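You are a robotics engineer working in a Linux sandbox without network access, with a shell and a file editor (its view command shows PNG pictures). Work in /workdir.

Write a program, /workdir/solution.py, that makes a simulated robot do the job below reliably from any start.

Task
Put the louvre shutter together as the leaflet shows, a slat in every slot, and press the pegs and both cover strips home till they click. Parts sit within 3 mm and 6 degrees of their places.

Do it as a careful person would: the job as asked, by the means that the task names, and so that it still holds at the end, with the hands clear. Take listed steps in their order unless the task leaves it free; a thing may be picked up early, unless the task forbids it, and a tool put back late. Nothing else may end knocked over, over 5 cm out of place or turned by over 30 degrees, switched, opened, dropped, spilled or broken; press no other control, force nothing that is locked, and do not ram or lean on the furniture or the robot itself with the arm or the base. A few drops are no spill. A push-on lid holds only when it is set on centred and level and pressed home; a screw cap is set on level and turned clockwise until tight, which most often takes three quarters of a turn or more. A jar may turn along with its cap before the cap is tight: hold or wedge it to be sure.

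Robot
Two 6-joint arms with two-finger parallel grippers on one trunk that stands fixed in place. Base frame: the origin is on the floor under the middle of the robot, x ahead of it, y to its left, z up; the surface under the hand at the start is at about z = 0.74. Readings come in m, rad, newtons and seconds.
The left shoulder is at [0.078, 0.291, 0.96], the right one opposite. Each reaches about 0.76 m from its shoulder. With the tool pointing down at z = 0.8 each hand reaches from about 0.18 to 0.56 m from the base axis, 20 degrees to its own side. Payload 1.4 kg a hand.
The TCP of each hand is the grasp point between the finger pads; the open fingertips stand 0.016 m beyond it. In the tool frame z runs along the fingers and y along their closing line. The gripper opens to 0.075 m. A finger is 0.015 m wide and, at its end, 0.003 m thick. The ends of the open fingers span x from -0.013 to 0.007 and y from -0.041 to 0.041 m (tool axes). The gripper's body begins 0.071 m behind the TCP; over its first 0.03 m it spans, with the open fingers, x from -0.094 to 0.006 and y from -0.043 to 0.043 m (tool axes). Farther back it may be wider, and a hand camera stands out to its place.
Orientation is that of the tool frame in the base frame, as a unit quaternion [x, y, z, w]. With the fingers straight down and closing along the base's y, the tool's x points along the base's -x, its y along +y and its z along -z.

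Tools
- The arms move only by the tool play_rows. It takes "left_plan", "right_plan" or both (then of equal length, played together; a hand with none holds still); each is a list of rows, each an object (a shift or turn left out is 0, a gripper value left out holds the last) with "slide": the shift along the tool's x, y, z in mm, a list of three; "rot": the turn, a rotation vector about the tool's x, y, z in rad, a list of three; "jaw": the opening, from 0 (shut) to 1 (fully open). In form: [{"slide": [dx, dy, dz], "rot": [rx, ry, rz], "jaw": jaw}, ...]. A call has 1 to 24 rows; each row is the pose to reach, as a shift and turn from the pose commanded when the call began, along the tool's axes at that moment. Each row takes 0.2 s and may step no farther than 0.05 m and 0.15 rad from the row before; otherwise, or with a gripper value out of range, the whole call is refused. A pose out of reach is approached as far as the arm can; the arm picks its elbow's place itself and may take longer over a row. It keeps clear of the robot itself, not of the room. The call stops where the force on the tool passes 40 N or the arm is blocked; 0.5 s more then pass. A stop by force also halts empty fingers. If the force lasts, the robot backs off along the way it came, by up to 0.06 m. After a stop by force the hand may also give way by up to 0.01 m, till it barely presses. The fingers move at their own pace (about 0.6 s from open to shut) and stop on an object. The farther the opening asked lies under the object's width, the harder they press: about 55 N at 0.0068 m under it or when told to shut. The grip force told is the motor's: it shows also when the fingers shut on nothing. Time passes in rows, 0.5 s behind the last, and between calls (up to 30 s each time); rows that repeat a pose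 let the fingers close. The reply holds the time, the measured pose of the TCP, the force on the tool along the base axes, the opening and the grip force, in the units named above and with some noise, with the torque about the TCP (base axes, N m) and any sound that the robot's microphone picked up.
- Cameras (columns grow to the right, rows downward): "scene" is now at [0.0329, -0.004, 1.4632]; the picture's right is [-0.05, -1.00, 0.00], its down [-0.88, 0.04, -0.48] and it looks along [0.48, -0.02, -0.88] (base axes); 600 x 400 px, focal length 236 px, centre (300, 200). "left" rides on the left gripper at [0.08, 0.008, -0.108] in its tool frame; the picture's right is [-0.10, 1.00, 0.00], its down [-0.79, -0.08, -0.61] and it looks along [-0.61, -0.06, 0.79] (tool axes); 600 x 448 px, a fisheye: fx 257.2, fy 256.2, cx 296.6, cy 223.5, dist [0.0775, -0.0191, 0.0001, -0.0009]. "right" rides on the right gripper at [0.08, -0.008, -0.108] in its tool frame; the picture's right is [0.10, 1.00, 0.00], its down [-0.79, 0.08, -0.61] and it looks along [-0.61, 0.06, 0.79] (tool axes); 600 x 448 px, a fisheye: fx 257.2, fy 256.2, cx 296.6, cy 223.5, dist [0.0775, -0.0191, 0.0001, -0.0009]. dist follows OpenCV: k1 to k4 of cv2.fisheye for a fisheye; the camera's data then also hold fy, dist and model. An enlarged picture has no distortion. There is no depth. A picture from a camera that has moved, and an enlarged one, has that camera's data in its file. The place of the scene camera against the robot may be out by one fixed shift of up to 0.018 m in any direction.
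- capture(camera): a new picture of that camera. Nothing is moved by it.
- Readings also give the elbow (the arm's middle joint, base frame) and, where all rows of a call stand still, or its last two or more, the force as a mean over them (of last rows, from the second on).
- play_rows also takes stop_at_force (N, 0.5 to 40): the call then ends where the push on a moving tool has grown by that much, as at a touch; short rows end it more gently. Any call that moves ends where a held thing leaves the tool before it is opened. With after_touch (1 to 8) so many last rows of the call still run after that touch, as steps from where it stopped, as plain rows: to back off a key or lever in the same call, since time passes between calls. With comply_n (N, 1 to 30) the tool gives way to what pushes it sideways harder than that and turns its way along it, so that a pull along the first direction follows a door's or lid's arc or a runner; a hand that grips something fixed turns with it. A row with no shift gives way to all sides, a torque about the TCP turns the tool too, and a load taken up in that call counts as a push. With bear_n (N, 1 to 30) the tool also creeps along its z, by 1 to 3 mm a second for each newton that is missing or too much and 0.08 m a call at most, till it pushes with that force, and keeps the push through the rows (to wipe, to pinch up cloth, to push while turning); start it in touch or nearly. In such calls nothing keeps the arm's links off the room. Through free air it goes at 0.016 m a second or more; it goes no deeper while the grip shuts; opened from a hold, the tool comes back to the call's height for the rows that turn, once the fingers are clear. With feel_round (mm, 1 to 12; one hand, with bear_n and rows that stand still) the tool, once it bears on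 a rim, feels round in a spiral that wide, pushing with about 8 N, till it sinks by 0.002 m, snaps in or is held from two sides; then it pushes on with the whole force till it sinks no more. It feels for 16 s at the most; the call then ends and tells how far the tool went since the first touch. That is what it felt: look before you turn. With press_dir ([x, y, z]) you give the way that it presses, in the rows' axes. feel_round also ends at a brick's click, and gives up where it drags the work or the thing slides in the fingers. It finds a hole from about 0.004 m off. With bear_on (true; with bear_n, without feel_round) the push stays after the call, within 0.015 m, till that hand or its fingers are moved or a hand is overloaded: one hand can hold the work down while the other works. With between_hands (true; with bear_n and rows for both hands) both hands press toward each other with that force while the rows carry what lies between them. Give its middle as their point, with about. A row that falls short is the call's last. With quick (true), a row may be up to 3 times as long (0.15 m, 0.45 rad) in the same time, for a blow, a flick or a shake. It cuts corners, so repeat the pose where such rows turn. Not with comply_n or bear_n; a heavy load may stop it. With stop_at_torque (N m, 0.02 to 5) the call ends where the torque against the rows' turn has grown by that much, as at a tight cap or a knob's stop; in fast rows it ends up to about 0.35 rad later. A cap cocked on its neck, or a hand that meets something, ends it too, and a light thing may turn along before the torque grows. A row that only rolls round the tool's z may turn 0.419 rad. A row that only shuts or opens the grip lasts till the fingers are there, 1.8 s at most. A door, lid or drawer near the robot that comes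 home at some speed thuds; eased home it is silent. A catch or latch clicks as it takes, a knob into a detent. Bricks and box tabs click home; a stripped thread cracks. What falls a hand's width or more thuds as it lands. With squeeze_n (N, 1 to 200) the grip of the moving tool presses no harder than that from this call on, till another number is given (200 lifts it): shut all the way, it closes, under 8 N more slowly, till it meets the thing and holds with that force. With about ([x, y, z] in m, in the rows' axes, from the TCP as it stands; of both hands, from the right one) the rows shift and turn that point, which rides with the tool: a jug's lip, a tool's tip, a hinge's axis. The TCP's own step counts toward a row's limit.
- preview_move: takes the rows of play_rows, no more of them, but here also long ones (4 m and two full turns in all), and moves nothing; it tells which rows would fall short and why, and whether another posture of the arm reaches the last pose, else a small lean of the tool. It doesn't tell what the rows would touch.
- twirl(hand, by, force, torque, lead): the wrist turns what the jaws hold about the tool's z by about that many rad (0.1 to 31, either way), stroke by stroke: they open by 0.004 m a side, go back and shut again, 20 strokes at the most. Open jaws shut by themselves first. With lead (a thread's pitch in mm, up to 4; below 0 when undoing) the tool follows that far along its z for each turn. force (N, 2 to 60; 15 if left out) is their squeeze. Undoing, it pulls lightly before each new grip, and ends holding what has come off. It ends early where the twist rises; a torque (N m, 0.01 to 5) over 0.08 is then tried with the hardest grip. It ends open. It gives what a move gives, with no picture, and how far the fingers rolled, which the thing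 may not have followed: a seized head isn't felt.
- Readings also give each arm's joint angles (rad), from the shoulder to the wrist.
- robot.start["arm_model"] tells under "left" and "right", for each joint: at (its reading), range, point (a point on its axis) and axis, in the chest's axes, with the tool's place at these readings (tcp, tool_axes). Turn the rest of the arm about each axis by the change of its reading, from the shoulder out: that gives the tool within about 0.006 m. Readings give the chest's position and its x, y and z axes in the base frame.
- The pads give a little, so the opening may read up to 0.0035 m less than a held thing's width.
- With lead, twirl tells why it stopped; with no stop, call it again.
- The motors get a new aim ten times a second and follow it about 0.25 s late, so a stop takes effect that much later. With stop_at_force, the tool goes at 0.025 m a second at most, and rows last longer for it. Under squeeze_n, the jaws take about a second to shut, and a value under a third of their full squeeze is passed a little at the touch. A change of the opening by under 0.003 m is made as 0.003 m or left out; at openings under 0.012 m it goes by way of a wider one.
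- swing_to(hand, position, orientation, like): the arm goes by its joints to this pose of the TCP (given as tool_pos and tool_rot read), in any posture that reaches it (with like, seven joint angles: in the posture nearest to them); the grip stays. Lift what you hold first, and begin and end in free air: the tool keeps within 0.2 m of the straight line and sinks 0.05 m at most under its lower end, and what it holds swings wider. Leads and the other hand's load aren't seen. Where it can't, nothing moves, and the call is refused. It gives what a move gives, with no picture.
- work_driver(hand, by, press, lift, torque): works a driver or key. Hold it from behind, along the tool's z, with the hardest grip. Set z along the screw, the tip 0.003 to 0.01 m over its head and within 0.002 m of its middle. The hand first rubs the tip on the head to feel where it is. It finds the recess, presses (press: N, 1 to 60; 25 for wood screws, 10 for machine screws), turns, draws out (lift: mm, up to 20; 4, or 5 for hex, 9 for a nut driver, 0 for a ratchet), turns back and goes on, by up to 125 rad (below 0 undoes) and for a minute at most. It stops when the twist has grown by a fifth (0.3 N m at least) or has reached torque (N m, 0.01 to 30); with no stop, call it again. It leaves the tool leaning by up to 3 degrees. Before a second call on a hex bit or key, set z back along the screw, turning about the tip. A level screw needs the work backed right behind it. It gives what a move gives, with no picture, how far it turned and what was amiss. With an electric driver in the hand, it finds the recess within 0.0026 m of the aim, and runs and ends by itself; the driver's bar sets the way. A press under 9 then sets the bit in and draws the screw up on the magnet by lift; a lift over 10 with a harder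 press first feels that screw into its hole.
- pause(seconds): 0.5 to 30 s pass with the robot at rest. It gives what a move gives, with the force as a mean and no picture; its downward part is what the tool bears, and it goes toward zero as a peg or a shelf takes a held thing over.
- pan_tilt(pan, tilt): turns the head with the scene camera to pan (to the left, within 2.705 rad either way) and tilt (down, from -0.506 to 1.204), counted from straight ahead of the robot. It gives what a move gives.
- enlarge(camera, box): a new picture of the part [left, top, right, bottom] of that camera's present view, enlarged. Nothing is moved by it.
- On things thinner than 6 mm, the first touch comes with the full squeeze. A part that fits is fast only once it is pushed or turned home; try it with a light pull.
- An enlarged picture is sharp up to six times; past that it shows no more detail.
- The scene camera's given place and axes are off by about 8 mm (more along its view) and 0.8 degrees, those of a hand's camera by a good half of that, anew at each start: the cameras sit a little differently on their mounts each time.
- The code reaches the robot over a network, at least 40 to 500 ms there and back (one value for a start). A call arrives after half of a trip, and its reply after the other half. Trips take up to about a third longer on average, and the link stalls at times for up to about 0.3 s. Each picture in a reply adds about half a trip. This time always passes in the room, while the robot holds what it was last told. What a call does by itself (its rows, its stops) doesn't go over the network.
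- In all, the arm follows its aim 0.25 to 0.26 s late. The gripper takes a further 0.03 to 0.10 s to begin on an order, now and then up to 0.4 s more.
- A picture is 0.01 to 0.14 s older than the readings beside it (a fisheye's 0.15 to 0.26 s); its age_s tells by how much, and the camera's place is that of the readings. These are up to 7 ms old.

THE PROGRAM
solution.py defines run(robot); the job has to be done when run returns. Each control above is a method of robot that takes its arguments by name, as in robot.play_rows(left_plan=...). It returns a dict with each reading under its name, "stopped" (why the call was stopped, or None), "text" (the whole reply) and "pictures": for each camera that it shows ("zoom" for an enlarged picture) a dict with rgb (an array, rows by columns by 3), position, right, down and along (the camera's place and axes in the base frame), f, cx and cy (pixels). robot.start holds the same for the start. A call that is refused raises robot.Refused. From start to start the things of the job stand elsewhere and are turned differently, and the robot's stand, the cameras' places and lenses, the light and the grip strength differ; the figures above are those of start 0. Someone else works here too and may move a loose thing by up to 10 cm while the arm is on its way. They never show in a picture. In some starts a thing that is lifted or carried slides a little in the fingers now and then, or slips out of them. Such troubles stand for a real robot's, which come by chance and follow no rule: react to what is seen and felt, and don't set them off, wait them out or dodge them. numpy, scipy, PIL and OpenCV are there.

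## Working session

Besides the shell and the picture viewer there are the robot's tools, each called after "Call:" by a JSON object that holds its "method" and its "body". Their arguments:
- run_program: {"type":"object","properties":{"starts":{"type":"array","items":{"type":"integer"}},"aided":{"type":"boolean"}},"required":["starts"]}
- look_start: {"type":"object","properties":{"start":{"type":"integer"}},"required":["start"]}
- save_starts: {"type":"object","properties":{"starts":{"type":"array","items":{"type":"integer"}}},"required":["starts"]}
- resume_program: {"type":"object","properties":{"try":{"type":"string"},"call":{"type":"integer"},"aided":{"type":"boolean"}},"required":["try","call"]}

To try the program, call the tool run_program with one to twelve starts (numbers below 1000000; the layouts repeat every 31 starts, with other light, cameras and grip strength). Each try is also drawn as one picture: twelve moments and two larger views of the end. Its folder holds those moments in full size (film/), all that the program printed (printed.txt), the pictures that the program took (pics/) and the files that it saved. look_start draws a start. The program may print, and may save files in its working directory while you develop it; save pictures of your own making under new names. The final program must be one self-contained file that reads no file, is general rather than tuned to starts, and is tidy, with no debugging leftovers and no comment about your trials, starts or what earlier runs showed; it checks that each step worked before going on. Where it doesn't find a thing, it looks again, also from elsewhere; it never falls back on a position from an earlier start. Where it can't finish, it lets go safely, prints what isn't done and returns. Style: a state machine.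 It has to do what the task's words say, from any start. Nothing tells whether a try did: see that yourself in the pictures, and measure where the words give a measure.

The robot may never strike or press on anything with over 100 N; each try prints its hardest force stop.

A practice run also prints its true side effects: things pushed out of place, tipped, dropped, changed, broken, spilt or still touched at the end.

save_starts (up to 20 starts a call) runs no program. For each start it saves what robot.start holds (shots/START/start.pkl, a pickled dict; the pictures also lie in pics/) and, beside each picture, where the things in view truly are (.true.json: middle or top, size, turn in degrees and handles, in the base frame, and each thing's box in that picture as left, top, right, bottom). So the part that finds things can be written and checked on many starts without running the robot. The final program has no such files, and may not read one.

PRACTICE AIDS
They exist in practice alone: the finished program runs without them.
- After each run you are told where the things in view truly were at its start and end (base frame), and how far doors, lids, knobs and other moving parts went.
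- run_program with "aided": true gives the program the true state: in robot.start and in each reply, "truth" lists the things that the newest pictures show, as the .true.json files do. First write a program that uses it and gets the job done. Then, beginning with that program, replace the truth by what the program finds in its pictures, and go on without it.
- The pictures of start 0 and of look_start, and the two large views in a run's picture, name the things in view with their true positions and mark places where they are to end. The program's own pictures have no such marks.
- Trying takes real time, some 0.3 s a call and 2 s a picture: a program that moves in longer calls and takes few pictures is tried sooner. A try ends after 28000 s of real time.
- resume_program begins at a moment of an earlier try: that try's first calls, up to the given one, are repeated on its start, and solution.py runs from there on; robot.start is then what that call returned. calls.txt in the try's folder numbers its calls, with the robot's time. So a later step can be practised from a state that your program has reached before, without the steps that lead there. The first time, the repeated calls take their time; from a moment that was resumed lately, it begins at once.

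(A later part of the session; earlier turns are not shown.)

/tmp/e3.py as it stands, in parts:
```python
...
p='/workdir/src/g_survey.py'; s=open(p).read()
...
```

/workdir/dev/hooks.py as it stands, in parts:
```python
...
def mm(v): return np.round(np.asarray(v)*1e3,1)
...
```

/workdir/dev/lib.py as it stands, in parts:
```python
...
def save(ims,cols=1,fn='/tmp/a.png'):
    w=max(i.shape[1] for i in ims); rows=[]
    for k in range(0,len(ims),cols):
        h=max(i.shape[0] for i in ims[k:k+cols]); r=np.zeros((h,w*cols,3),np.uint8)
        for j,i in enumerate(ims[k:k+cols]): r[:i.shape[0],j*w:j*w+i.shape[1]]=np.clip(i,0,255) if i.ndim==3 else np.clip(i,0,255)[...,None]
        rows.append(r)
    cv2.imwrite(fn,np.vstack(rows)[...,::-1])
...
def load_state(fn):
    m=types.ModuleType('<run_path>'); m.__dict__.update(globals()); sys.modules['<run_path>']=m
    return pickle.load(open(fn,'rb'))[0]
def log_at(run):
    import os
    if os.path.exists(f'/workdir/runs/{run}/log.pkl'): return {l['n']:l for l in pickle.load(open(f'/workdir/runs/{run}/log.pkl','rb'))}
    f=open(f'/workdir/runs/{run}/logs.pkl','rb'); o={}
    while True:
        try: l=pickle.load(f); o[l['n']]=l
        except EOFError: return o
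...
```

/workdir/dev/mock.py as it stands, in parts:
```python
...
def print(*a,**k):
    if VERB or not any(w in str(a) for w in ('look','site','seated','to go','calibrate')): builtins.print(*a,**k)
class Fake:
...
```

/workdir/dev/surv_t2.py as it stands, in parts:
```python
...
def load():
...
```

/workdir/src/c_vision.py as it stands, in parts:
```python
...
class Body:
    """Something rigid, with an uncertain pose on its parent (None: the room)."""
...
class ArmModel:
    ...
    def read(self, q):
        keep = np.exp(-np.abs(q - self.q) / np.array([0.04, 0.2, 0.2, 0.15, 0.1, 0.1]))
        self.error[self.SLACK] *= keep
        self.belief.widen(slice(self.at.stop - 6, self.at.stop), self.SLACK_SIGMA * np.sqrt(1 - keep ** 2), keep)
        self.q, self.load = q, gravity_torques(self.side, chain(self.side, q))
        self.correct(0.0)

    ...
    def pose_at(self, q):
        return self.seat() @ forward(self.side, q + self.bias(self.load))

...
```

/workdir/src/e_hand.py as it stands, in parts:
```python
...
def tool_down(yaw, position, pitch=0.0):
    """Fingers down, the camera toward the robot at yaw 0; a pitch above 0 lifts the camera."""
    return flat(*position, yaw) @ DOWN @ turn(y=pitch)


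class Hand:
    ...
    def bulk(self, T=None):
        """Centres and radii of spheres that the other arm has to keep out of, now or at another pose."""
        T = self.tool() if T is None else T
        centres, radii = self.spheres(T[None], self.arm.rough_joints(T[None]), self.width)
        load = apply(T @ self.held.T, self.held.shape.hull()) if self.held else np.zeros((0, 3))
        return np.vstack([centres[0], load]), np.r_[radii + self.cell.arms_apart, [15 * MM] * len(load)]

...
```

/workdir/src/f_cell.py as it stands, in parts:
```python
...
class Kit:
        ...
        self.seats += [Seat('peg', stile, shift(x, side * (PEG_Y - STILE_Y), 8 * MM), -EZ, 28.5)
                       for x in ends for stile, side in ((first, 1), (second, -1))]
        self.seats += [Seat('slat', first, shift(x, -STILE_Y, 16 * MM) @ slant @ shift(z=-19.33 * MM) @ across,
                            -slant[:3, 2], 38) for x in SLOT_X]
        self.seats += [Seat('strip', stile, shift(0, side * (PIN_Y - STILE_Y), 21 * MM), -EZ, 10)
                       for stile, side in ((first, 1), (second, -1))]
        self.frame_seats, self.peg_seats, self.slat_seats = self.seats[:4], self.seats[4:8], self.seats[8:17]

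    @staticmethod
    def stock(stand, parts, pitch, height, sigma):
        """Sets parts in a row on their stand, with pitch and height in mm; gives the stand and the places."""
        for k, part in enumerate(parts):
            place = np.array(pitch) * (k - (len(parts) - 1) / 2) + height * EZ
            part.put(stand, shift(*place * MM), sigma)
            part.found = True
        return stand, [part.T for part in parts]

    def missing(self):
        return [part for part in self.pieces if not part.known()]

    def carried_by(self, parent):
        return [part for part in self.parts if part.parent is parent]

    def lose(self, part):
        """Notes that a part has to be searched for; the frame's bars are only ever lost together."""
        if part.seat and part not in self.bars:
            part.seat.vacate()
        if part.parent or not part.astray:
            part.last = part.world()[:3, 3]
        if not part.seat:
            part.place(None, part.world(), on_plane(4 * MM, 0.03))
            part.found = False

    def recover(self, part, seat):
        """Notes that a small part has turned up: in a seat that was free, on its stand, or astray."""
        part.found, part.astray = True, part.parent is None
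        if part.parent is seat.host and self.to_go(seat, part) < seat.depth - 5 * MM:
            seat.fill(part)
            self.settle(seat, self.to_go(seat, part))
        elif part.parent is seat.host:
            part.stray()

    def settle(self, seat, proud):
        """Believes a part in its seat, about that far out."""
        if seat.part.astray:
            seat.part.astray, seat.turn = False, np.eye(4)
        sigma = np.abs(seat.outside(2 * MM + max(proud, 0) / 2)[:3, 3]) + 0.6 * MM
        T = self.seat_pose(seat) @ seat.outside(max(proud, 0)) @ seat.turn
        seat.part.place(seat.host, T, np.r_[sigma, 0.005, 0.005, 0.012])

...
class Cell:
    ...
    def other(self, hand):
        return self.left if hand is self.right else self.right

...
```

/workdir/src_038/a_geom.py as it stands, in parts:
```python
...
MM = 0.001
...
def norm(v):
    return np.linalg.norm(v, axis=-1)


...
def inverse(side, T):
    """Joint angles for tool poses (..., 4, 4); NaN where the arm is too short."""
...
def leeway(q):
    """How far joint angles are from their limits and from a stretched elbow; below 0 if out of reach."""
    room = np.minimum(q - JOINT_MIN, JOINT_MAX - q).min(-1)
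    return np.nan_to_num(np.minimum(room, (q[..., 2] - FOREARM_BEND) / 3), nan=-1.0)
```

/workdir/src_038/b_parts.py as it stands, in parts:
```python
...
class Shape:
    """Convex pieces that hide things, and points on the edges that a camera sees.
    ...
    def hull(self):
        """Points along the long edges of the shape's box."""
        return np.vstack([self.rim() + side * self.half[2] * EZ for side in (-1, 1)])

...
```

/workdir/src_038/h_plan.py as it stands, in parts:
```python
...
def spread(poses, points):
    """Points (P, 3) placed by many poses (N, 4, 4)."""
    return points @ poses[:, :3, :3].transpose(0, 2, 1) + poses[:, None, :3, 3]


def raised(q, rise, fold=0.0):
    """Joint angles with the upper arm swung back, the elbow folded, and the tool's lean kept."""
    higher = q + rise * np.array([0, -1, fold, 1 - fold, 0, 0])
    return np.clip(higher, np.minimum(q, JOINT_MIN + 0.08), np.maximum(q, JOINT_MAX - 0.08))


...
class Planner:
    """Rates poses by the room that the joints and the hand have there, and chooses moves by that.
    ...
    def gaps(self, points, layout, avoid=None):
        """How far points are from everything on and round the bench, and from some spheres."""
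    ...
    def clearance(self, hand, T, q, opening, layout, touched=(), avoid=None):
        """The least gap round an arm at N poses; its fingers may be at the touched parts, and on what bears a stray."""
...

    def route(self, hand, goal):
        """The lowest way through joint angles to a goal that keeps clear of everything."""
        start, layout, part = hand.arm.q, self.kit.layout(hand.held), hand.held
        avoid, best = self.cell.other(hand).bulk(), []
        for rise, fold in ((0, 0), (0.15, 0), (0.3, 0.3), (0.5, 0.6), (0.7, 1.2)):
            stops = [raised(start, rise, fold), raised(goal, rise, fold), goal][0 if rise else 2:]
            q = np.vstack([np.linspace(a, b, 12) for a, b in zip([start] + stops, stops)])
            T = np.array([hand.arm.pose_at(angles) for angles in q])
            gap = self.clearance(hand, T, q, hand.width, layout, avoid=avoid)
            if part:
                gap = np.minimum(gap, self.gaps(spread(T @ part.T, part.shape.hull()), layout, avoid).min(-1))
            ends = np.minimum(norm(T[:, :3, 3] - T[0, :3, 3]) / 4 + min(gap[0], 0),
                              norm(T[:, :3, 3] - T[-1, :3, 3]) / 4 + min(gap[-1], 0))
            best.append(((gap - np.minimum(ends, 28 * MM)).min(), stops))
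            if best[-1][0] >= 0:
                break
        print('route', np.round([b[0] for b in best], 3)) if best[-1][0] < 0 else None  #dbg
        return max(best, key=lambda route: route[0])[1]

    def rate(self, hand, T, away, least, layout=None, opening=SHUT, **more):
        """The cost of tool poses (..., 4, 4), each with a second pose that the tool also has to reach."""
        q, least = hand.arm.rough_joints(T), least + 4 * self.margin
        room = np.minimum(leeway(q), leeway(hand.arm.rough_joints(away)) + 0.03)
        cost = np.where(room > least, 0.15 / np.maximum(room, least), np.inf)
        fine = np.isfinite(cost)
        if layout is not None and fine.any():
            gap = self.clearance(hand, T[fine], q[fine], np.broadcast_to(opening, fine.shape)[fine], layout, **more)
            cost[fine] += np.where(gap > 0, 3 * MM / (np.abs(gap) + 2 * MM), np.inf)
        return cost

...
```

```bash
cd /workdir; for r in runs/036_* runs/038_*; do grep -B3 "^route" $r/out.txt | awk -v r=$r '/^===/{m=$0} /^route/{print r, $0}' ; done | cut -c1-200; sed -n 1,60p runs/038_start24/out.txt | cut -c1-220
```

```text
runs/036_start0 route [-0.036 -0.071 -0.076 -0.076 -0.076]
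runs/036_start0 route [-0.01  -0.002 -0.002 -0.046 -0.075]
runs/036_start1 route [-0.002 -0.012 -0.    -0.035 -0.103]
runs/036_start17 route [-0.013 -0.002 -0.028 -0.029 -0.068]
runs/036_start17 route [-0.039 -0.028 -0.028 -0.022 -0.022]
runs/036_start17 route [-0.004 -0.005 -0.02  -0.051 -0.1  ]
runs/036_start17 route [-0.01  -0.011 -0.019 -0.066 -0.099]
runs/036_start17 route [-0.008 -0.019 -0.02  -0.063 -0.095]
runs/036_start17 route [-0.019 -0.008 -0.02  -0.028 -0.075]
runs/036_start17 route [-0.041 -0.006 -0.018 -0.028 -0.076]
runs/036_start17 route [-0.012 -0.015 -0.018 -0.066 -0.1  ]
runs/036_start19 route [-0.044 -0.056 -0.036 -0.057 -0.086]
runs/036_start5 route [-0.035 -0.016 -0.004 -0.006 -0.014]
runs/036_start5 route [-0.025 -0.004 -0.006 -0.004 -0.003]
runs/036_start6 route [-0.005 -0.004 -0.02  -0.05  -0.096]
runs/038_start19 route [-0.043 -0.056 -0.036 -0.058 -0.086]
runs/038_start19 route [-0.012 -0.003 -0.014 -0.052 -0.101]
runs/038_start21 route [-0.007 -0.002 -0.005 -0.007 -0.077]
runs/038_start23 route [-0.006 -0.032 -0.023 -0.026 -0.087]
runs/038_start24 route [-0.046 -0.059 -0.068 -0.055 -0.075]
runs/038_start29 route [-0.028 -0.01  -0.04  -0.074 -0.105]
runs/038_start30 route [-0.007 -0.041 -0.037 -0.032 -0.091]
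4 SURVEY 181 s; missing [] stile:0.93/463/0.9 stile:0.95/463/1.1 stile:0.95/463/0.1 stile:0.94/433/3.7 stile:0.96/451/1.7 rail:0.89/263/2.3 rail:0.93/263/2.7 peg holder:0.97/188/1.2 slat:0.87/176/5.8 slat:0.83/176/1.2 sl
13 calibrate stile:0.69/236/33.7 stile:0.84/361/8.3 rail:0.80/251/1.2
17 calibrate stile:0.92/326/19.4 rail:0.92/247/2.6 rail:0.87/250/2.0 stile:0.91/252/0.1
site [ 0.376 -0.092] 111 0.024 7.7 34.6
site [ 0.376 -0.012] 101 0.033 7.8 36.7
site [ 0.392 -0.044] 111 0.04 8.0 40.1
site [0.328 0.02 ] 91 0.018 8.0 36.8
site [ 0.408 -0.124] 121 0.04 8.1 39.7
SITE [35]
=== 18 t=67.1 wall=330 seat 0 right rail lay! 2.8 roll 0.0 taken [-20.   0.   8.] lean [0.25 0.  ]
20 r look rail:0.91/196/1.7
22 r look rail:0.89/189/0.2
23 r at grasp [ 1.3 -0.1  0.1 -2.7  4.   0.5] F [-1.  -0.3  0.3] w 48.1
27 r look held rail:0.94/154/0.9
29 r laid [ 0.5 -0.1 -1.9 -1.   8.2 -0.1] F [-1.3 -0.5  1.7] w 35.2
33 r look rail:0.87/190/1.3
=== 33 t=110.8 wall=385 seat 0 right stile lay 2.1 roll 0.0 taken [60.  0.  8.] lean [-0.25  0.  ]
35 r look stile:0.96/215/2.2
37 r look stile:0.88/190/2.6
38 r at grasp [ 1.1 -1.8  0.4  1.1  1.2 -4.8] F [0.3 0.8 0.1] w 48.3
route [-0.046 -0.059 -0.068 -0.055 -0.075]
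43 r look held stile:0.82/128/1.3
45 r laid [  7.7  -2.1 -19.1  33.2  53.3  -5.6] F [-2.7  0.9 13.7] w 35.7
49 r look wider0.10>0.11 stile:0.10/227/11.9
Setback: the stile is not where it was expected
50 SURVEY 60 s; missing ['stile'] stile:0.91/463/0.2 wider0.00>0.00 rail:0.00/263/0.0 rail:0.85/256/0.8 wider0.00>0.00 peg holder:0.00/188/0.0 slat:0.84/176/0.4 slat:0.88/176/0.3 slat:0.88/176/0.2 slat:0.89/176/0.2 slat:
55 SEARCH [ 307.2 -121.8  766. ]
   missing ['stile'] astray []
57 SEARCH [ 257.2 -121.8  766. ]
   missing ['stile'] astray []
59 SEARCH [ 367.2 -121.8  766. ]
   missing ['stile'] astray []
61 SEARCH [400. -80. 806.]
   missing ['stile'] astray []
63 SEARCH [400. 200. 806.]
   missing ['stile'] astray []
67 SEARCH [ 400. -350.  806.]
   missing ['stile'] astray []
70 SEARCH [550. -80. 806.]
   missing ['stile'] astray []
72 SEARCH [550. 200. 806.]
   missing ['stile'] astray []
76 SEARCH [ 550. -350.  806.]
   missing ['stile'] astray []
Setback: not found: stile
80 SURVEY 19 s; missing [] stile:0.93/452/0.1 rail:0.84/262/0.2 rail:0.86/256/0.2 peg holder:0.72/177/0.0 slat:0.83/176/0.4 slat:0.87/176/0.1 slat:0.88/176/0.0 slat:0.89/176/0.1 slat:0.82/176/0.1 slat:0.85/176/0.1 slat:0
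site [ 0.344 -0.044] 91 0.04 7.2 29.6
site [0.344 0.004] 91 0.034 7.8 30.3
site [ 0.376 -0.044] 111 0.024 8.0 37.8
site [ 0.392 -0.028] 91 0.061 8.3 34.7
site [ 0.408 -0.076] 131 0.028 8.3 37.7
SITE [30]
=== 84 t=293.4 wall=756 seat 0 right stile lay 1.5 roll 0.0 taken [0. 0. 8.] lean [0. 0.]
86 r look wider0.28>0.35 stile:0.28/233/6.4
Setback: the stile is not where it was expected
87 SURVEY 24 s; missing ['stile'] stile:0.93/452/0.0 rail:0.84/262/0.1 rail:0.87/256/0.1 peg holder:0.73/177/0.0 slat:0.83/176/0.2 slat:0.88/176/0.1 slat:0.89/176/0.0 slat:0.89/176/0.1 slat:0.81/176/0.1 slat:0.86/176/0.1
90 SEARCH [ 283.  -127.1  766. ]
   missing ['stile'] astray []
92 SEARCH [ 233.  -127.1  766. ]
   missing ['stile'] astray []
```

```bash
cd /workdir; cat dev/mock.py; cat dev/t13.py; ls runs/038_start24
```

```text
exec(open('/workdir/dev/lib.py').read())
VERB='-v' in sys.argv
def say(h,*tag):
    if VERB: print(NCALL[0],h.name[0],*tag)
def mm(v): return np.round(np.asarray(v)*1e3,1)
import builtins
def print(*a,**k):
    if VERB or not any(w in str(a) for w in ('look','site','seated','to go','calibrate')): builtins.print(*a,**k)
class Fake:
    class Refused(Exception): pass
    def __init__(s,c): s.c=c; s.T={h.name:forward(h.side,h.aim) for h in c.hands}; s.w={h.name:h.width for h in c.hands}; s.t=0; s.near=1
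    def reply(s):
        r=dict(text='',stopped=None,time=s.t)
        for h in s.c.hands:
            q=inverse(h.side,s.T[h.name]); r[h.name+'_joint angles']=np.insert(q,2,0); r[h.name+'_tool_pos']=s.T[h.name][:3,3]; r[h.name+'_grip_width']=s.w[h.name]; r[h.name+'_force']=np.zeros(3)
        return r
    def play_rows(s,**a):
        NCALL[0]+=1
        for h in s.c.hands:
            rows=a.get(h.name+'_plan')
            if rows:
                assert len(rows)<=24; o=s.T[h.name]; s.t+=.2*len(rows)+.8
                for r in rows:
                    T=o@from_twist(np.r_[np.array(r['slide'])*MM,r['rot']]); d=twist(s.T[h.name],T); assert norm(d[:3])<.05 and norm(d[3:])<.15,d
                    s.T[h.name]=T; q=inverse(h.side,T)
                    if leeway(q)<0: print('LIMIT',h.name,q)
                    if 'jaw' in r:
                        s.w[h.name]=r['jaw']*OPENING
                        if r['jaw']==0 and GRASPING: s.w[h.name]=2*J.move.part.shape.half[np.abs(J.move.grasp.held[:3,1]).argmax()]
        return s.reply()
    def pause(s,**a): return s.reply()
    def pan_tilt(s,**a): return s.reply()
Cell.hand_view=lambda s,h,p=None:types.SimpleNamespace(camera=h.camera)
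Cell.see=lambda s,v,b,least=0,widely=True:True
Cell.frame_view=lambda s:None
Cell.scene_view=lambda s,p=None:types.SimpleNamespace(camera=None)
Cell.fit=lambda s,v,b:types.SimpleNamespace(score=1.0,count=100)
GRASPING=[]
_grasp=Worker.grasp
def grasp(s,m):
    _grip=Hand.grip
    def grip(h,o):
        GRASPING.append(1); r=_grip(h,o); GRASPING.clear(); return r
    Hand.grip=grip
    try: _grasp(s,m)
    finally: Hand.grip=_grip
Worker.grasp=grasp
_tamp=Worker.tamp
def tamp(s,move,*a):
    r=_tamp(s,move,*a); move.seat.snaps+=move.seat.name!='slat'; return 0.0
Worker.tamp=tamp
Hand.FRICTION=np.zeros(6)
Hand.FLEX=Hand.BACKLASH=np.zeros(6)
_drive=Hand.drive
def drive(s,goals,force=0*EZ,**how):
    give=s.give(force); give*=s.MOST_YIELD/max(np.abs(give).max(),s.MOST_YIELD); q=goals[-1]+give
    if leeway(q)<0: print('PUSH LIMIT',s.name,force.round(1),q)
    return _drive(s,goals,-s.weight()*EZ,**how)
Hand.drive=drive
for s in [int(a) for a in sys.argv[1:] if a.isdigit()]:
    c0=pickle.load(open(f'/tmp/surv{s}.pkl','rb')); st=pickle.load(open(f'/workdir/shots/{s}/start.pkl','rb'))
    J=Job(types.SimpleNamespace(start=st)); c=J.cell
    for a,b in zip(J.kit.parts,c0.kit.parts): a.T,a.found=b.T,b.found
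    for h in c.hands: h.aim=h.motors=h.rest.copy(); h.arm.read(h.rest.copy()); h.calibrated=True
    c.robot=Fake(c); J.planner=Planner(c,c0.bench); J.worker=Worker(c,J.planner); print('== start',s)
    state=J.prepare; STRAYED=set()
    try:
        while state:
            if state==J.review and '-r' in sys.argv and not J.findings['askew']: J.kit.stiles[1].T=J.kit.stiles[1].T@shift(0.003)
            if state==J.square: J.kit.stiles[1].T=J.kit.stiles[1].T@shift(-0.003*0.9)
            if state==J.choose and '-d' in sys.argv:
                n=sum(x.done for x in J.kit.seats)
                if n in (1,3,6) and -n not in STRAYED and not J.kit.seats[n].part: STRAYED.add(-n); J.kit.stiles[0].T=shift(0.02,0.012)@J.kit.stiles[0].T@turn(z=0.05); print('SHOVED')
            if state==J.choose and '-s' in sys.argv:
                n=sum(x.done for x in J.kit.seats)
                if n in (5,7,10,16,17) and n not in STRAYED and not J.kit.seats[n].part:
                    STRAYED.add(n); seat=J.kit.seats[n]; p=[p for p in J.kit.suiting(seat) if not p.seat][-1]
                    T=J.kit.stiles[0].world()@shift(0.02,0,0.016+min(p.shape.half))@turn(z=n*1.1 if p.name=='peg' else .2)@LYING.get(p.name,np.eye(4))
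                    J.kit.lose(p); J.lookouts=[T[:3,3]]; J.scene=types.SimpleNamespace(bench=lambda:c0.bench)
                    def Survey(cell,hand,w): p.place(None,T,np.zeros(6)); cell.kit.recover(p,seat); print('RECOVERED',p.name)
                    state=J.chart
            state=state()
            if state==J.begin and J.move: m=J.move; print(f'seat {J.kit.seats.index(J.seat or J.kit.seats[0])} t={c.robot.t:.0f} n={NCALL[0]}',m.skill,m.hand.name,m.part.name,bool(m.seat),round(m.cost,1))
    except Setback as e: print('SETBACK',e)
exec(open('/workdir/dev/lib.py').read())
def picture_of(c,P,site,layout):
    im=np.zeros(GRID.shape[:2]+(3,),np.uint8); b=c.bench
    im[b.room>0]=(60,100,60); im[b.to_low==0]=(120,120,120); im[b.to_tall==0]=(200,60,60)
    for p,T in layout.items(): cv2.fillConvexPoly(im,outline(apply(T,block(p.shape.half))),(230,200,120) if p.grasps else (110,70,40))
    for p,T in layout.items():
        if p.grasps: cv2.fillConvexPoly(im,outline(apply(T,block(p.shape.half))),(230,200,120))
    if site is not None:
        for s in c.kit.frame_seats: cv2.polylines(im,[outline(apply(site@s.local,block(c.kit.suiting(s)[0].shape.half)))],True,(0,255,255) if s.depth else (255,0,255))
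    return np.ascontiguousarray(im.transpose(1,0,2)[::-1,::-1])[60:]
def fresh(s):
    c0=pickle.load(open(f'/tmp/surv{s}.pkl','rb')); st=pickle.load(open(f'/workdir/shots/{s}/start.pkl','rb'))
    J=Job(types.SimpleNamespace(start=st)); c=J.cell
    for a,b in zip(J.kit.parts,c0.kit.parts): a.T,a.found=b.T,b.found
    for h in c.hands: h.aim=h.motors=h.rest.copy(); h.arm.read(h.rest.copy()); h.calibrated=True
    c.bench=c0.bench; J.planner=Planner(c,c0.bench); J.worker=Worker(c,J.planner); return J
def mm(v): return np.round(np.asarray(v)*1e3,1)
if __name__=='__main__':
  for s in map(int,sys.argv[1:]):
    J=fresh(s); c,P,K=J.cell,J.planner,J.kit; t=time.time(); lay=K.layout(); print('== start',s,'front %.3f left %.3f'%(c.bench.front,c.bench.left_edge))
    try:
        site,m=P.leniently(P.choose_site,margins=(6*MM,0,-4*MM)) or (None,None)
        if m: print('NUDGE',(m.target-m.part.world())[:2,3]); m.part.place(None,m.target,np.zeros(6))
    except Setback as e: print('ERR',repr(e)); site=None
    cv2.imwrite(f'/tmp/site{s}.png',picture_of(c,P,site,lay)[...,::-1]); o=[]
    if site is not None:
        seats=list(K.seats)
        for _ in range(34):
            m=P.leniently(P.next_move,K.layout(),site,seats[0])
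            if not m: o.append('FAIL:'+seats.pop(0).name)
            else:
                d=(m.target-m.part.world())[:3,3]
                o.append(f"{m.hand.name[0].upper()}{m.part.name[:2]}{'' if m.seat else '*'+m.skill+'(%d)'%(norm(d)*1e3*np.sign(d[0]))}:{m.cost:.1f}")
                if m.skill=='draw': K.rack.T=shift(*d)@K.rack.T; K.drawn-=d[0]
                else: m.part.place(None,m.target,np.zeros(6))
                if m.seat: seats.pop(0).fill(m.part)
            if not seats: break
    print(' '.join(o),f'{time.time()-t:.0f}s',flush=True)
calls.pkl
calls.txt
film
film.png
logs.pkl
out.txt
pics
printed.txt
solution.py
state_147.pkl
state_154.pkl
state_18.pkl
state_33.pkl
state_84.pkl
survey_115.pkl
survey_143.pkl
survey_150.pkl
survey_157.pkl
survey_50.pkl
survey_80.pkl
survey_87.pkl
```

```bash
cd /workdir; cat > /tmp/e1.py <<'EOF'
exec(open('/tmp/ed1.py').read())
s=open('/workdir/src/h_plan.py').read()
a=s.index('    def route(self, hand, goal):'); b=s.index('    def rate(self, hand, T, away')
s=s[:a]+'''    @staticmethod
    def ways(hand, goal):
        """Ways through joint angles to a goal: ever higher ones, then some that turn the wrist apart from the rest."""
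        lifts = [(raised(hand.arm.q, *lift), raised(goal, *lift))
                 for lift in ((0.15, 0), (0.3, 0.3), (0.5, 0.6), (0.7, 1.2))]
        places = itertools.product((0.42, 0.34, 0.49), np.array([0.12, 0.0, 0.24]) * hand.side, (0.89, 0.97))
        in_the_open = [q for q in (inverse(hand.side, tool_down(0, place)) for place in places) if leeway(q) > 0.08]
        yield [goal]
        yield from ([a, b, goal] for a, b in lifts)
        for a, b in lifts[:2]:
            for via in [a, b] + in_the_open:
                before, after = np.r_[via[:5], a[5]], np.r_[via[:5], b[5]]
                yield from ([a, *stops, b, goal] for stops in ([before, after], [before], [after]))

    def route(self, hand, goal):
        """The first way to a goal that keeps clear of everything, or else the one that comes nearest to that."""
        start, layout, part = hand.arm.q, self.kit.layout(hand.held), hand.held
        avoid, best = self.cell.other(hand).bulk(), []
        for stops in self.ways(hand, goal):
            q = np.vstack([np.linspace(a, b, 6 + int(np.abs(b - a).max() / 0.08))
                           for a, b in zip([start] + stops, stops)])
            T = np.array([hand.arm.pose_at(angles) for angles in q])
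            gap = self.clearance(hand, T, q, hand.width, layout, avoid=avoid)
            if part:
                gap = np.minimum(gap, self.gaps(spread(T @ part.T, part.shape.hull()), layout, avoid).min(-1))
            ends = np.minimum(norm(T[:, :3, 3] - T[0, :3, 3]) / 4 + min(gap[0], 0),
                              norm(T[:, :3, 3] - T[-1, :3, 3]) / 4 + min(gap[-1], 0))
            best.append(((gap - np.minimum(ends, 28 * MM)).min(), stops))
            if max(best)[0] > -3 * MM * (len(best) > 4) - 1e-9:
                break
        print('route', np.round([b[0] for b in best[:5]], 3), len(best), round(max(b[0] for b in best), 3)) if len(best) > 4 else None  #dbg
        return max(best, key=lambda route: route[0])[1]

'''+s[b:]
s=s.replace("if max(best)[0] > -3 * MM * (len(best) > 4) - 1e-9:","if max(room for room, _ in best) >= -3 * MM * (len(best) > 4):")
open('/workdir/src/h_plan.py','w').write(s)
s=open('/workdir/dev/lib.py').read()
s=s.replace("    return pickle.load(open(fn,'rb'))[0]","""    j=pickle.load(open(fn,'rb'))[0]
    if not hasattr(j.cell,'group'): j.cell.group=Body(j.cell.belief,np.eye(4),np.zeros(6),None,Shape(np.zeros(3)))
    for h in j.cell.hands: h.misses=getattr(h,'misses',0)
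    return j""")
open('/workdir/dev/lib.py','w').write(s)
s=open('/workdir/dev/mock.py').read()
i=s.index("for s in [int(a) for a in sys.argv[1:] if a.isdigit()]:")
open('/workdir/dev/mockbase.py','w').write(s[:i])
open('/workdir/dev/mockst.py','w').write('''"""mockst.py run:state[:moves] ... : mock run from a saved state"""
exec(open('/workdir/dev/mockbase.py').read())
for a in [a for a in sys.argv[1:] if ':' in a]:
    run,n,*m=a.split(':'); J=load_state(f'/workdir/runs/{run}/state_{n}.pkl'); c=J.cell; print('==',a)
    for h in c.hands: h.lag=h.drag=h.backlash=np.zeros(6); h.aim=h.motors=h.arm.q.copy()
    c.robot=Fake(c); state=J.choose; left=int(m[0]) if m else 1; t=time.time()
    try:
        while state:
            state=state()
            if state==J.begin and J.move:
                left-=1
                if left<0: break
                m=J.move; print(f'seat {J.kit.seats.index(J.seat or J.kit.seats[0])} t={c.robot.t:.0f} n={NCALL[0]}',m.skill,m.hand.name,m.part.name,bool(m.seat),round(m.cost,1))
    except Setback as e: print('SETBACK',e)
    print('   cpu',round(time.time()-t,1))
''')
EOF
python3 /tmp/e1.py; for r in 036_start0 036_start17 036_start19 038_start29 038_start24 036_start5 038_start30; do awk -v r=$r '/^===/{m=$2} /^route/{printf "%s:%s ", r, m}' runs/$r/out.txt; done > /tmp/l.txt; cat /tmp/l.txt; echo; python3 dev/mockst.py $(for a in $(tr ' ' '\n' < /tmp/l.txt | uniq); do [ -f runs/${a%%:*}/state_${a##*:}.pkl ] && echo $a; done)
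```

```text
036_start0:18 036_start0:587 036_start17:18 036_start17:107 036_start17:179 036_start17:202 036_start17:223 036_start17:273 036_start17:318 036_start17:593 036_start19:18 038_start29:18 038_start24:33 036_start5:454 036_start5:517 038_start30:69 
== 036_start0:18Traceback (most recent call last):
  File "/workdir/dev/mockst.py", line 9, in <module>
    state=state()
  File "/workdir/src/j_job.py", line 93, in choose
    adrift = max(norm(drift[:3]), 0.12 * abs(drift[5])) * (self.returns[seat] < 2)
                                                           ^^^^^^^^^^^^
AttributeError: 'Job' object has no attribute 'returns'
```

```bash
cd /workdir; python3 - <<'EOF'
s=open('/workdir/dev/lib.py').read()
s=s.replace("    for h in j.cell.hands: h.misses","    if not hasattr(j,'returns'): j.returns=collections.Counter()\n    for p in j.kit.parts: p.failures=getattr(p,'failures',[])\n    for h in j.cell.hands: h.misses")
open('/workdir/dev/lib.py','w').write(s)
EOF
python3 dev/mockst.py $(for a in $(tr ' ' '\n' < /tmp/l.txt | uniq); do [ -f runs/${a%%:*}/state_${a##*:}.pkl ] && echo $a; done) 2>&1 | tail -70
```

```text
== 036_start17:18
seat 0 t=0 n=24 lay left stile True 1.4
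   inspect stile 0.0 0.0 0 0 0
   cpu 1.7
== 036_start17:107
seat 3 t=0 n=35 insert right stile True 2.2
route [-0.037 -0.028 -0.028 -0.022 -0.021] 71 -0.021
brace 1.6 [87.  5. 33.]
   inspect stile 0.0 0.0 0 0 0
   cpu 8.6
== 036_start17:179
seat 5 t=0 n=59 insert right peg True 1.2
route [-0.003 -0.003 -0.017 -0.05  -0.101] 5 -0.003
   inspect peg -0.0 0.0 0 0 0
   cpu 0.9
== 036_start17:202
seat 6 t=0 n=75 insert right peg True 0.8
route [-0.01  -0.01  -0.019 -0.065 -0.099] 6 -0.003
   inspect peg 0.0 0.0 0 0 0
   cpu 0.8
== 036_start17:223
seat 7 t=0 n=91 insert right peg True 0.8
route [-0.008 -0.019 -0.02  -0.063 -0.097] 71 -0.005
   inspect peg 0.0 0.0 0 0 0
   cpu 3.1
== 036_start17:273
seat 8 t=0 n=108 insert left slat True 1.3
route [-0.018 -0.004 -0.017 -0.027 -0.076] 71 -0.004
   inspect slat 0.3 0.0 0 0 0
   cpu 3.6
== 036_start17:318
seat 9 t=0 n=123 insert left slat True 1.2
route [-0.044 -0.005 -0.016 -0.031 -0.075] 6 -0.0
   inspect slat 0.2 0.0 0 0 0
   cpu 0.9
== 036_start17:593
seat 17 t=0 n=138 insert left strip True 1.4
route [-0.008 -0.014 -0.016 -0.067 -0.101] 71 -0.008
   inspect strip 2.4 0.0 0 0 0
   cpu 3.8
== 036_start19:18
seat 0 t=0 n=149 lay right stile True 1.4
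route [-0.043 -0.058 -0.037 -0.065 -0.084] 12 0.023
   inspect stile 0.0 0.0 0 0 0
   cpu 2.3
== 038_start29:18
seat 0 t=0 n=161 lay right rail False 2.8
route [-0.027 -0.009 -0.04  -0.076 -0.104] 12 0.023
   cpu 2.5
== 038_start24:33
seat 0 t=0 n=173 lay right stile True 2.1
route [-0.047 -0.06  -0.069 -0.055 -0.076] 12 -0.002
   inspect stile 0.0 0.0 0 0 0
   cpu 1.9
== 036_start5:454
seat 12 t=0 n=185 insert left slat True 2.4
route [-0.035 -0.018 -0.006 -0.006 -0.017] 71 -0.005
   inspect slat 0.4 0.0 0 0 0
   cpu 4.6
== 036_start5:517
seat 13 t=0 n=200 insert left slat True 2.4
route [-0.025 -0.002 -0.005 -0.004 -0.003] 5 -0.002
   inspect slat 0.5 0.0 0 0 0
   cpu 0.8
== 038_start30:69
seat 2 t=0 n=214 insert right rail True 4.5
brace 3.0 [57.6 -1.4 33.3]
route [-0.005 -0.036 -0.037 -0.032 -0.091] 71 -0.005
   inspect rail -0.0 0.0 0 0 0
   cpu 4.8
```

```bash
cd /workdir; cat > /tmp/r1.py <<'EOF'
exec(open('/workdir/dev/mockbase.py').read())
_route=Planner.route
def route(self,hand,goal):
    stops=_route(self,hand,goal); start,layout,part=hand.arm.q,self.kit.layout(hand.held),hand.held; avoid=self.cell.other(hand).bulk()
    q=np.vstack([np.linspace(a,b,6+int(np.abs(b-a).max()/0.08)) for a,b in zip([start]+stops,stops)]); T=np.array([hand.arm.pose_at(a) for a in q])
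    g1=self.clearance(hand,T,q,hand.width,layout,avoid=avoid); g0=self.clearance(hand,T,q,hand.width,layout); 
    if part:
        g2=self.gaps(spread(T@part.T,part.shape.hull()),layout,avoid).min(-1); g3=self.gaps(spread(T@part.T,part.shape.hull()),{},None).min(-1)
        if len(stops)>1: builtins.print(np.c_[mm(T[:,:3,3]),mm(g1),mm(g0),mm(g2),mm(g3),q[:,5].round(2)][::3])
    return stops
Planner.route=route
exec(open('/workdir/dev/mockst.py').read().split('\n',2)[2])
EOF
python3 /tmp/r1.py 036_start17:107 036_start0:18 2>&1 | tail -70
```

```text
== 036_start17:107
seat 3 t=0 n=0 insert right stile True 2.2
route [-0.037 -0.028 -0.028 -0.022 -0.021] 71 -0.021
[[ 462.9  -417.1   790.     32.4    32.4    25.9    25.9    -0.09]
 [ 437.3  -409.8   811.4    53.9    53.9    35.6    35.6    -0.09]
 [ 408.   -401.4   829.4    71.8    71.8    36.3    47.9    -0.09]
 [ 375.5  -392.1   843.3    85.7    85.7    33.7    58.7    -0.09]
 [ 340.4  -382.1   852.7    91.4    91.4    43.4    44.3    -0.09]
 [ 303.3  -371.6   857.5    66.5    66.5     7.2     7.2    -0.09]
 [ 304.3  -347.3   858.4    65.8    65.8     9.      9.     -0.19]
 [ 302.4  -311.8   859.5    64.1    64.1     8.6     8.6    -0.35]
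 [ 296.7  -277.6   860.4    61.3    61.3    17.     17.     -0.5 ]
 [ 287.3  -244.8   861.     58.8    58.8    32.9    32.9    -0.65]
 [ 274.2  -213.4   861.3    63.2    63.2    51.3    53.6    -0.81]
 [ 280.3  -196.1   862.2    71.5    71.5    52.2    72.3    -0.86]
 [ 313.8  -175.1   861.4    72.2    72.2    54.4    97.3    -0.86]
 [ 346.1  -155.    855.7    69.7    69.7    60.     91.6    -0.86]
 [ 376.5  -136.    845.3    71.2    71.2    49.6    81.2    -0.86]
 [ 404.5  -118.5   830.5    73.     73.     34.8    66.5    -0.86]]
brace 1.6 [87.  5. 33.]
   inspect stile 0.0 0.0 0 0 0
   cpu 6.3
== 036_start0:18
seat 0 t=0 n=24 lay right stile True 2.8
route [-0.036 -0.071 -0.076 -0.076 -0.076] 36 -0.002
[[ 304.9  -116.5   790.     31.8    31.8    25.9    25.9     1.87]
 [ 300.4  -118.1   808.9    50.7    50.7    39.7    44.9     1.87]
 [ 294.5  -120.2   827.4    69.2    69.2    45.4    63.3     1.87]
 [ 323.3  -120.    835.     76.8    76.8    44.5    65.5     1.87]
 [ 364.4  -122.4   846.1    74.2    74.2    46.     68.4     1.87]
 [ 402.6  -128.    856.6    67.4    67.4    46.2    70.8     1.87]
 [ 437.6  -136.6   866.4    76.5    76.5    50.     72.5     1.87]
 [ 468.7  -148.    875.3    85.3    85.3    52.6    73.4     1.87]
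 [ 495.6  -161.8   883.2    77.     77.     51.9    70.      1.87]
 [ 518.   -177.8   890.     55.     55.     40.     40.      1.87]
 [ 530.3  -189.5   893.9    43.     43.     26.     26.      1.87]
 [ 521.2  -189.    893.8    45.6    45.6    44.5    70.2     1.66]
 [ 512.2  -190.5   893.6    43.     43.     37.5    69.4     1.45]
 [ 503.7  -193.7   893.5    39.     39.     37.2    68.7     1.24]
 [ 496.   -198.6   893.4    37.     37.     56.     67.9     1.04]
 [ 489.5  -205.    893.3    34.2    34.2    67.3    67.3     0.83]
 [ 484.5  -212.6   893.2    35.     35.     66.8    66.8     0.62]
 [ 481.1  -221.1   893.1    37.     37.     65.7    66.4     0.41]
 [ 479.6  -230.1   893.1    41.     41.     40.7    66.1     0.21]
 [ 479.9  -239.2   893.1    43.     43.     38.3    66.     -0.  ]
 [ 482.1  -248.1   893.1    39.     39.     36.1    66.     -0.21]
 [ 486.1  -256.3   893.1    35.     35.     36.     66.2    -0.42]
 [ 482.4  -234.7   892.4    39.     39.     36.5    68.8    -0.49]
 [ 458.2  -165.5   890.6    61.     61.     35.5    76.8    -0.49]
 [ 423.5  -102.8   889.     71.5    71.5    40.9    85.3    -0.49]
 [ 379.7   -48.    887.7    70.9    70.9    49.3    94.1    -0.49]
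 [ 328.5    -2.2   886.6    73.7    73.7    59.2   100.5    -0.49]
 [ 271.6    33.6   885.9    31.     78.2    81.8    83.2    -0.49]
 [ 273.8    37.3   863.9    25.5    69.9    67.8    85.2    -0.49]
 [ 276.2    41.    830.4    25.8    55.7    53.1    64.2    -0.49]]
   inspect stile 0.0 0.0 0 0 0
   cpu 3.4
```

```bash
cd /workdir; grep -h " laid " runs/03[4-8]_*/out.txt | sed 's/.*laid \[//; s/\].*//' | awk '{print $3}' | sort -n | tr '\n' ' '; echo; sed -n 1,40p runs/038_start23/out.txt | cut -c1-250; python3 - <<'EOF'
import json
t=json.load(open('/workdir/shots/23/pics/000_scene.true.json'))
t=t['things'] if isinstance(t,dict) else t
for x in t:
    if 'slat' not in x['name'] and 'peg' not in x['name']: print({k:v for k,v in x.items() if k in('name','centre','top','size','turn','turn_deg')})
EOF
```

```text
-19.1 -15.9 -8.1 -6. -5.9 -5.7 -5.5 -5. -4.4 -4.1 -4. -4. -3.6 -3.4 -3.4 -3.1 -2.7 -2.4 -2.2 -2.2 -2.1 -2. -1.9 -1.9 -1.9 -1.9 -1.8 -1.8 -1.8 -1.8 -1.7 -1.6 -1.4 -1.4 -1.4 -1.4 -1.3 -1.3 -1.3 -1.2 -1.1 -1.1 -1.1 -1.1 -1.1 -1. -1. -1. -0.9 -0.9 -0.8 -0.8 -0.8 -0.8 -0.7 -0.7 -0.7 -0.7 -0.7 -0.7 -0.7 -0.6 -0.6 -0.6 -0.6 -0.6 -0.6 -0.6 -0.6 -0.6 -0.6 -0.5 -0.5 -0.5 -0.5 -0.5 -0.5 -0.5 -0.5 -0.5 -0.5 -0.4 -0.4 -0.4 -0.4 -0.4 -0.4 -0.4 -0.4 -0.4 -0.4 -0.4 -0.4 -0.3 -0.3 -0.3 -0.3 -0.3 -0.3 -0.3 -0.3 -0.3 -0.3 -0.2 -0.2 -0.2 -0.2 -0.2 -0.2 -0.2 -0.2 -0.2 -0.2 -0.2 -0.2 -0.1 -0.1 -0.1 -0.1 -0.1 -0.1 -0.1 -0. -0. -0. -0. -0. -0. 0. 0. 0. 0. 0.1 0.1 0.1 0.1 0.1 0.1 0.2 0.2 0.2 0.2 0.2 0.3 0.3 0.3 0.3 0.3 0.4 0.4 0.5 0.5 0.6 0.6 0.6 0.7 0.7 0.7 0.8 1. 1.1 2.7 
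PLAN {16: 0.6}
4 SURVEY 215 s; missing ['strip', 'strip'] stile:0.95/463/4.2 stile:0.98/463/0.6 stile:0.93/463/9.8 stile:0.97/463/0.6 rail:0.88/262/1.2 rail:0.75/256/0.5 peg holder:0.97/188/0.9 slat:0.70/176/4.5 slat:0.83/176/0.4 slat:0.86/176/0.4 slat:0.85/176/0.8
13 calibrate stile:0.95/278/18.0 rail:0.89/250/2.6 stile:0.84/268/0.8 rail:0.73/249/0.3
17 calibrate stile:0.93/376/15.3 stile:0.92/360/1.5 rail:0.87/250/1.3 rail:0.90/215/0.4
18 SEARCH [400. -80. 806.]
   missing ['strip', 'strip'] astray []
21 SEARCH [400. 200. 806.]
   missing ['strip', 'strip'] astray []
25 SEARCH [ 400. -350.  806.]
   missing ['strip', 'strip'] astray []
28 SEARCH [550. -80. 806.]
   missing ['strip', 'strip'] astray []
30 SEARCH [550. 200. 806.]
   missing ['strip', 'strip'] astray []
34 SEARCH [ 550. -350.  806.]
   missing ['strip', 'strip'] astray []
Setback: not found: strip, strip
38 SURVEY 24 s; missing ['strip', 'strip'] stile:0.95/463/0.1 stile:0.95/463/0.1 rail:0.87/263/0.2 rail:0.75/256/0.2 peg holder:0.96/188/0.0 slat:0.72/176/0.2 slat:0.86/176/0.2 slat:0.88/176/0.2 slat:0.88/176/0.2 slat:0.84/176/0.1 slat:0.86/176/0.1 s
41 SEARCH [400. -80. 806.]
   missing ['strip', 'strip'] astray []
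44 SEARCH [400. 200. 806.]
   missing ['strip', 'strip'] astray []
48 SEARCH [ 400. -350.  806.]
   missing ['strip', 'strip'] astray []
51 SEARCH [550. -80. 806.]
   missing ['strip', 'strip'] astray []
53 SEARCH [550. 200. 806.]
   missing [] astray []
site [ 0.442 -0.108] 111 0.024 9.7 44.9
site [ 0.458 -0.14 ] 91 0.025 10.4 38.5
site [ 0.474 -0.108] 131 0.028 10.6 45.1
site [ 0.426 -0.076] 101 0.011 10.6 37.2
site [ 0.474 -0.092] 151 0.02 11.0 177.7
SITE [37]
=== 57 t=295.2 wall=740 seat 0 left rail lay! 2.9 roll 0.0 taken [0. 0. 8.] lean [0. 0.]
59 l look rail:0.95/193/1.2
61 l look rail:0.94/187/0.7
62 l at grasp [ 0.6  0.4  0.1  0.1  0.3 -0.9] F [ 0.8 -0.3 -0.1] w 48.0
66 l look held rail:0.88/155/0.8
68 l laid [ 0.  -2.8 -0.  11.4 -3.9  2.1] F [-1.1  0.2  3.3] w 35.3
{'name': 'slotted stile', 'centre': [0.512, -0.099, 0.756], 'size': [0.31, 0.036, 0.032]}
{'name': 'slotted stile', 'centre': [0.467, -0.365, 0.756], 'size': [0.31, 0.036, 0.032]}
{'name': 'tenoned rail', 'centre': [0.378, 0.069, 0.756], 'size': [0.036, 0.172, 0.032]}
{'name': 'tenoned rail', 'centre': [0.491, -0.242, 0.756], 'size': [0.036, 0.172, 0.032]}
```

```bash
cd /workdir; python3 - <<'EOF'
exec(open('/workdir/dev/lib.py').read())
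L=log_at('038_start23'); print([(n,l['cam'],l['box']) for n,l in L.items() if n<12])
ims=[L[n]['pic']['rgb'] for n in sorted(L) if n<12 and L[n]['cam']=='scene'][:3]
print([i.shape for i in ims]); save(ims[1:3],1)
EOF
```

```text
[(5, 'scene', None), (6, 'scene', array([ 26.3098, 109.2532, 359.817 , 331.5913])), (7, 'scene', array([266.3277, 100.6958, 581.1166, 310.5551])), (8, 'scene', array([233.3402, 137.2482, 406.0844, 252.4111])), (9, 'scene', array([330.661 , 143.596 , 506.7176, 260.967 ])), (10, 'scene', array([328.7081, 220.8555, 428.7081, 287.5222])), (11, 'left', array([145.7225,  85.7741, 454.5653, 394.6168]))]
[(400, 600, 3), (400, 600, 3), (400, 600, 3)]
```

View /tmp/a.png

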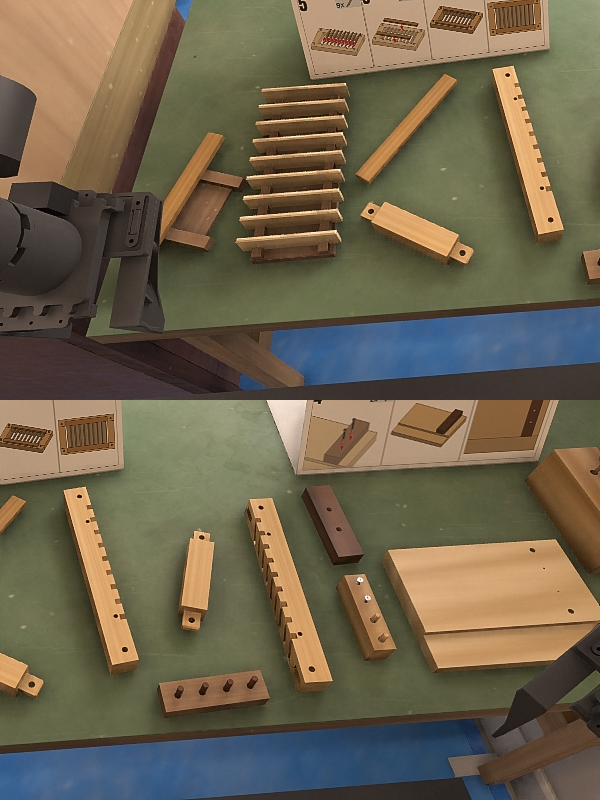

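```bash
cd /workdir; python3 - <<'EOF'
exec(open('/workdir/dev/lib.py').read())
L=log_at('038_start23'); print([(n,l['cam']) for n,l in L.items() if 12<n<60])
ims=[L[n]['pic']['rgb'] for n in (13,21,25,30,34,53)if n in L]
ns=[n for n in L if 12<n<38 and L[n]['box'] is None]; print(ns)
save([L[n]['pic']['rgb'] for n in ns][:8],2)
EOF
```

```text
[(13, 'left'), (15, 'right'), (17, 'right'), (21, 'right'), (25, 'left'), (28, 'right'), (30, 'right'), (34, 'left'), (37, 'right'), (39, 'scene'), (40, 'scene'), (41, 'scene'), (44, 'right'), (48, 'left'), (51, 'right'), (53, 'right'), (57, 'left'), (59, 'left')]
[13, 17, 21, 25, 28, 30, 34, 37]
```

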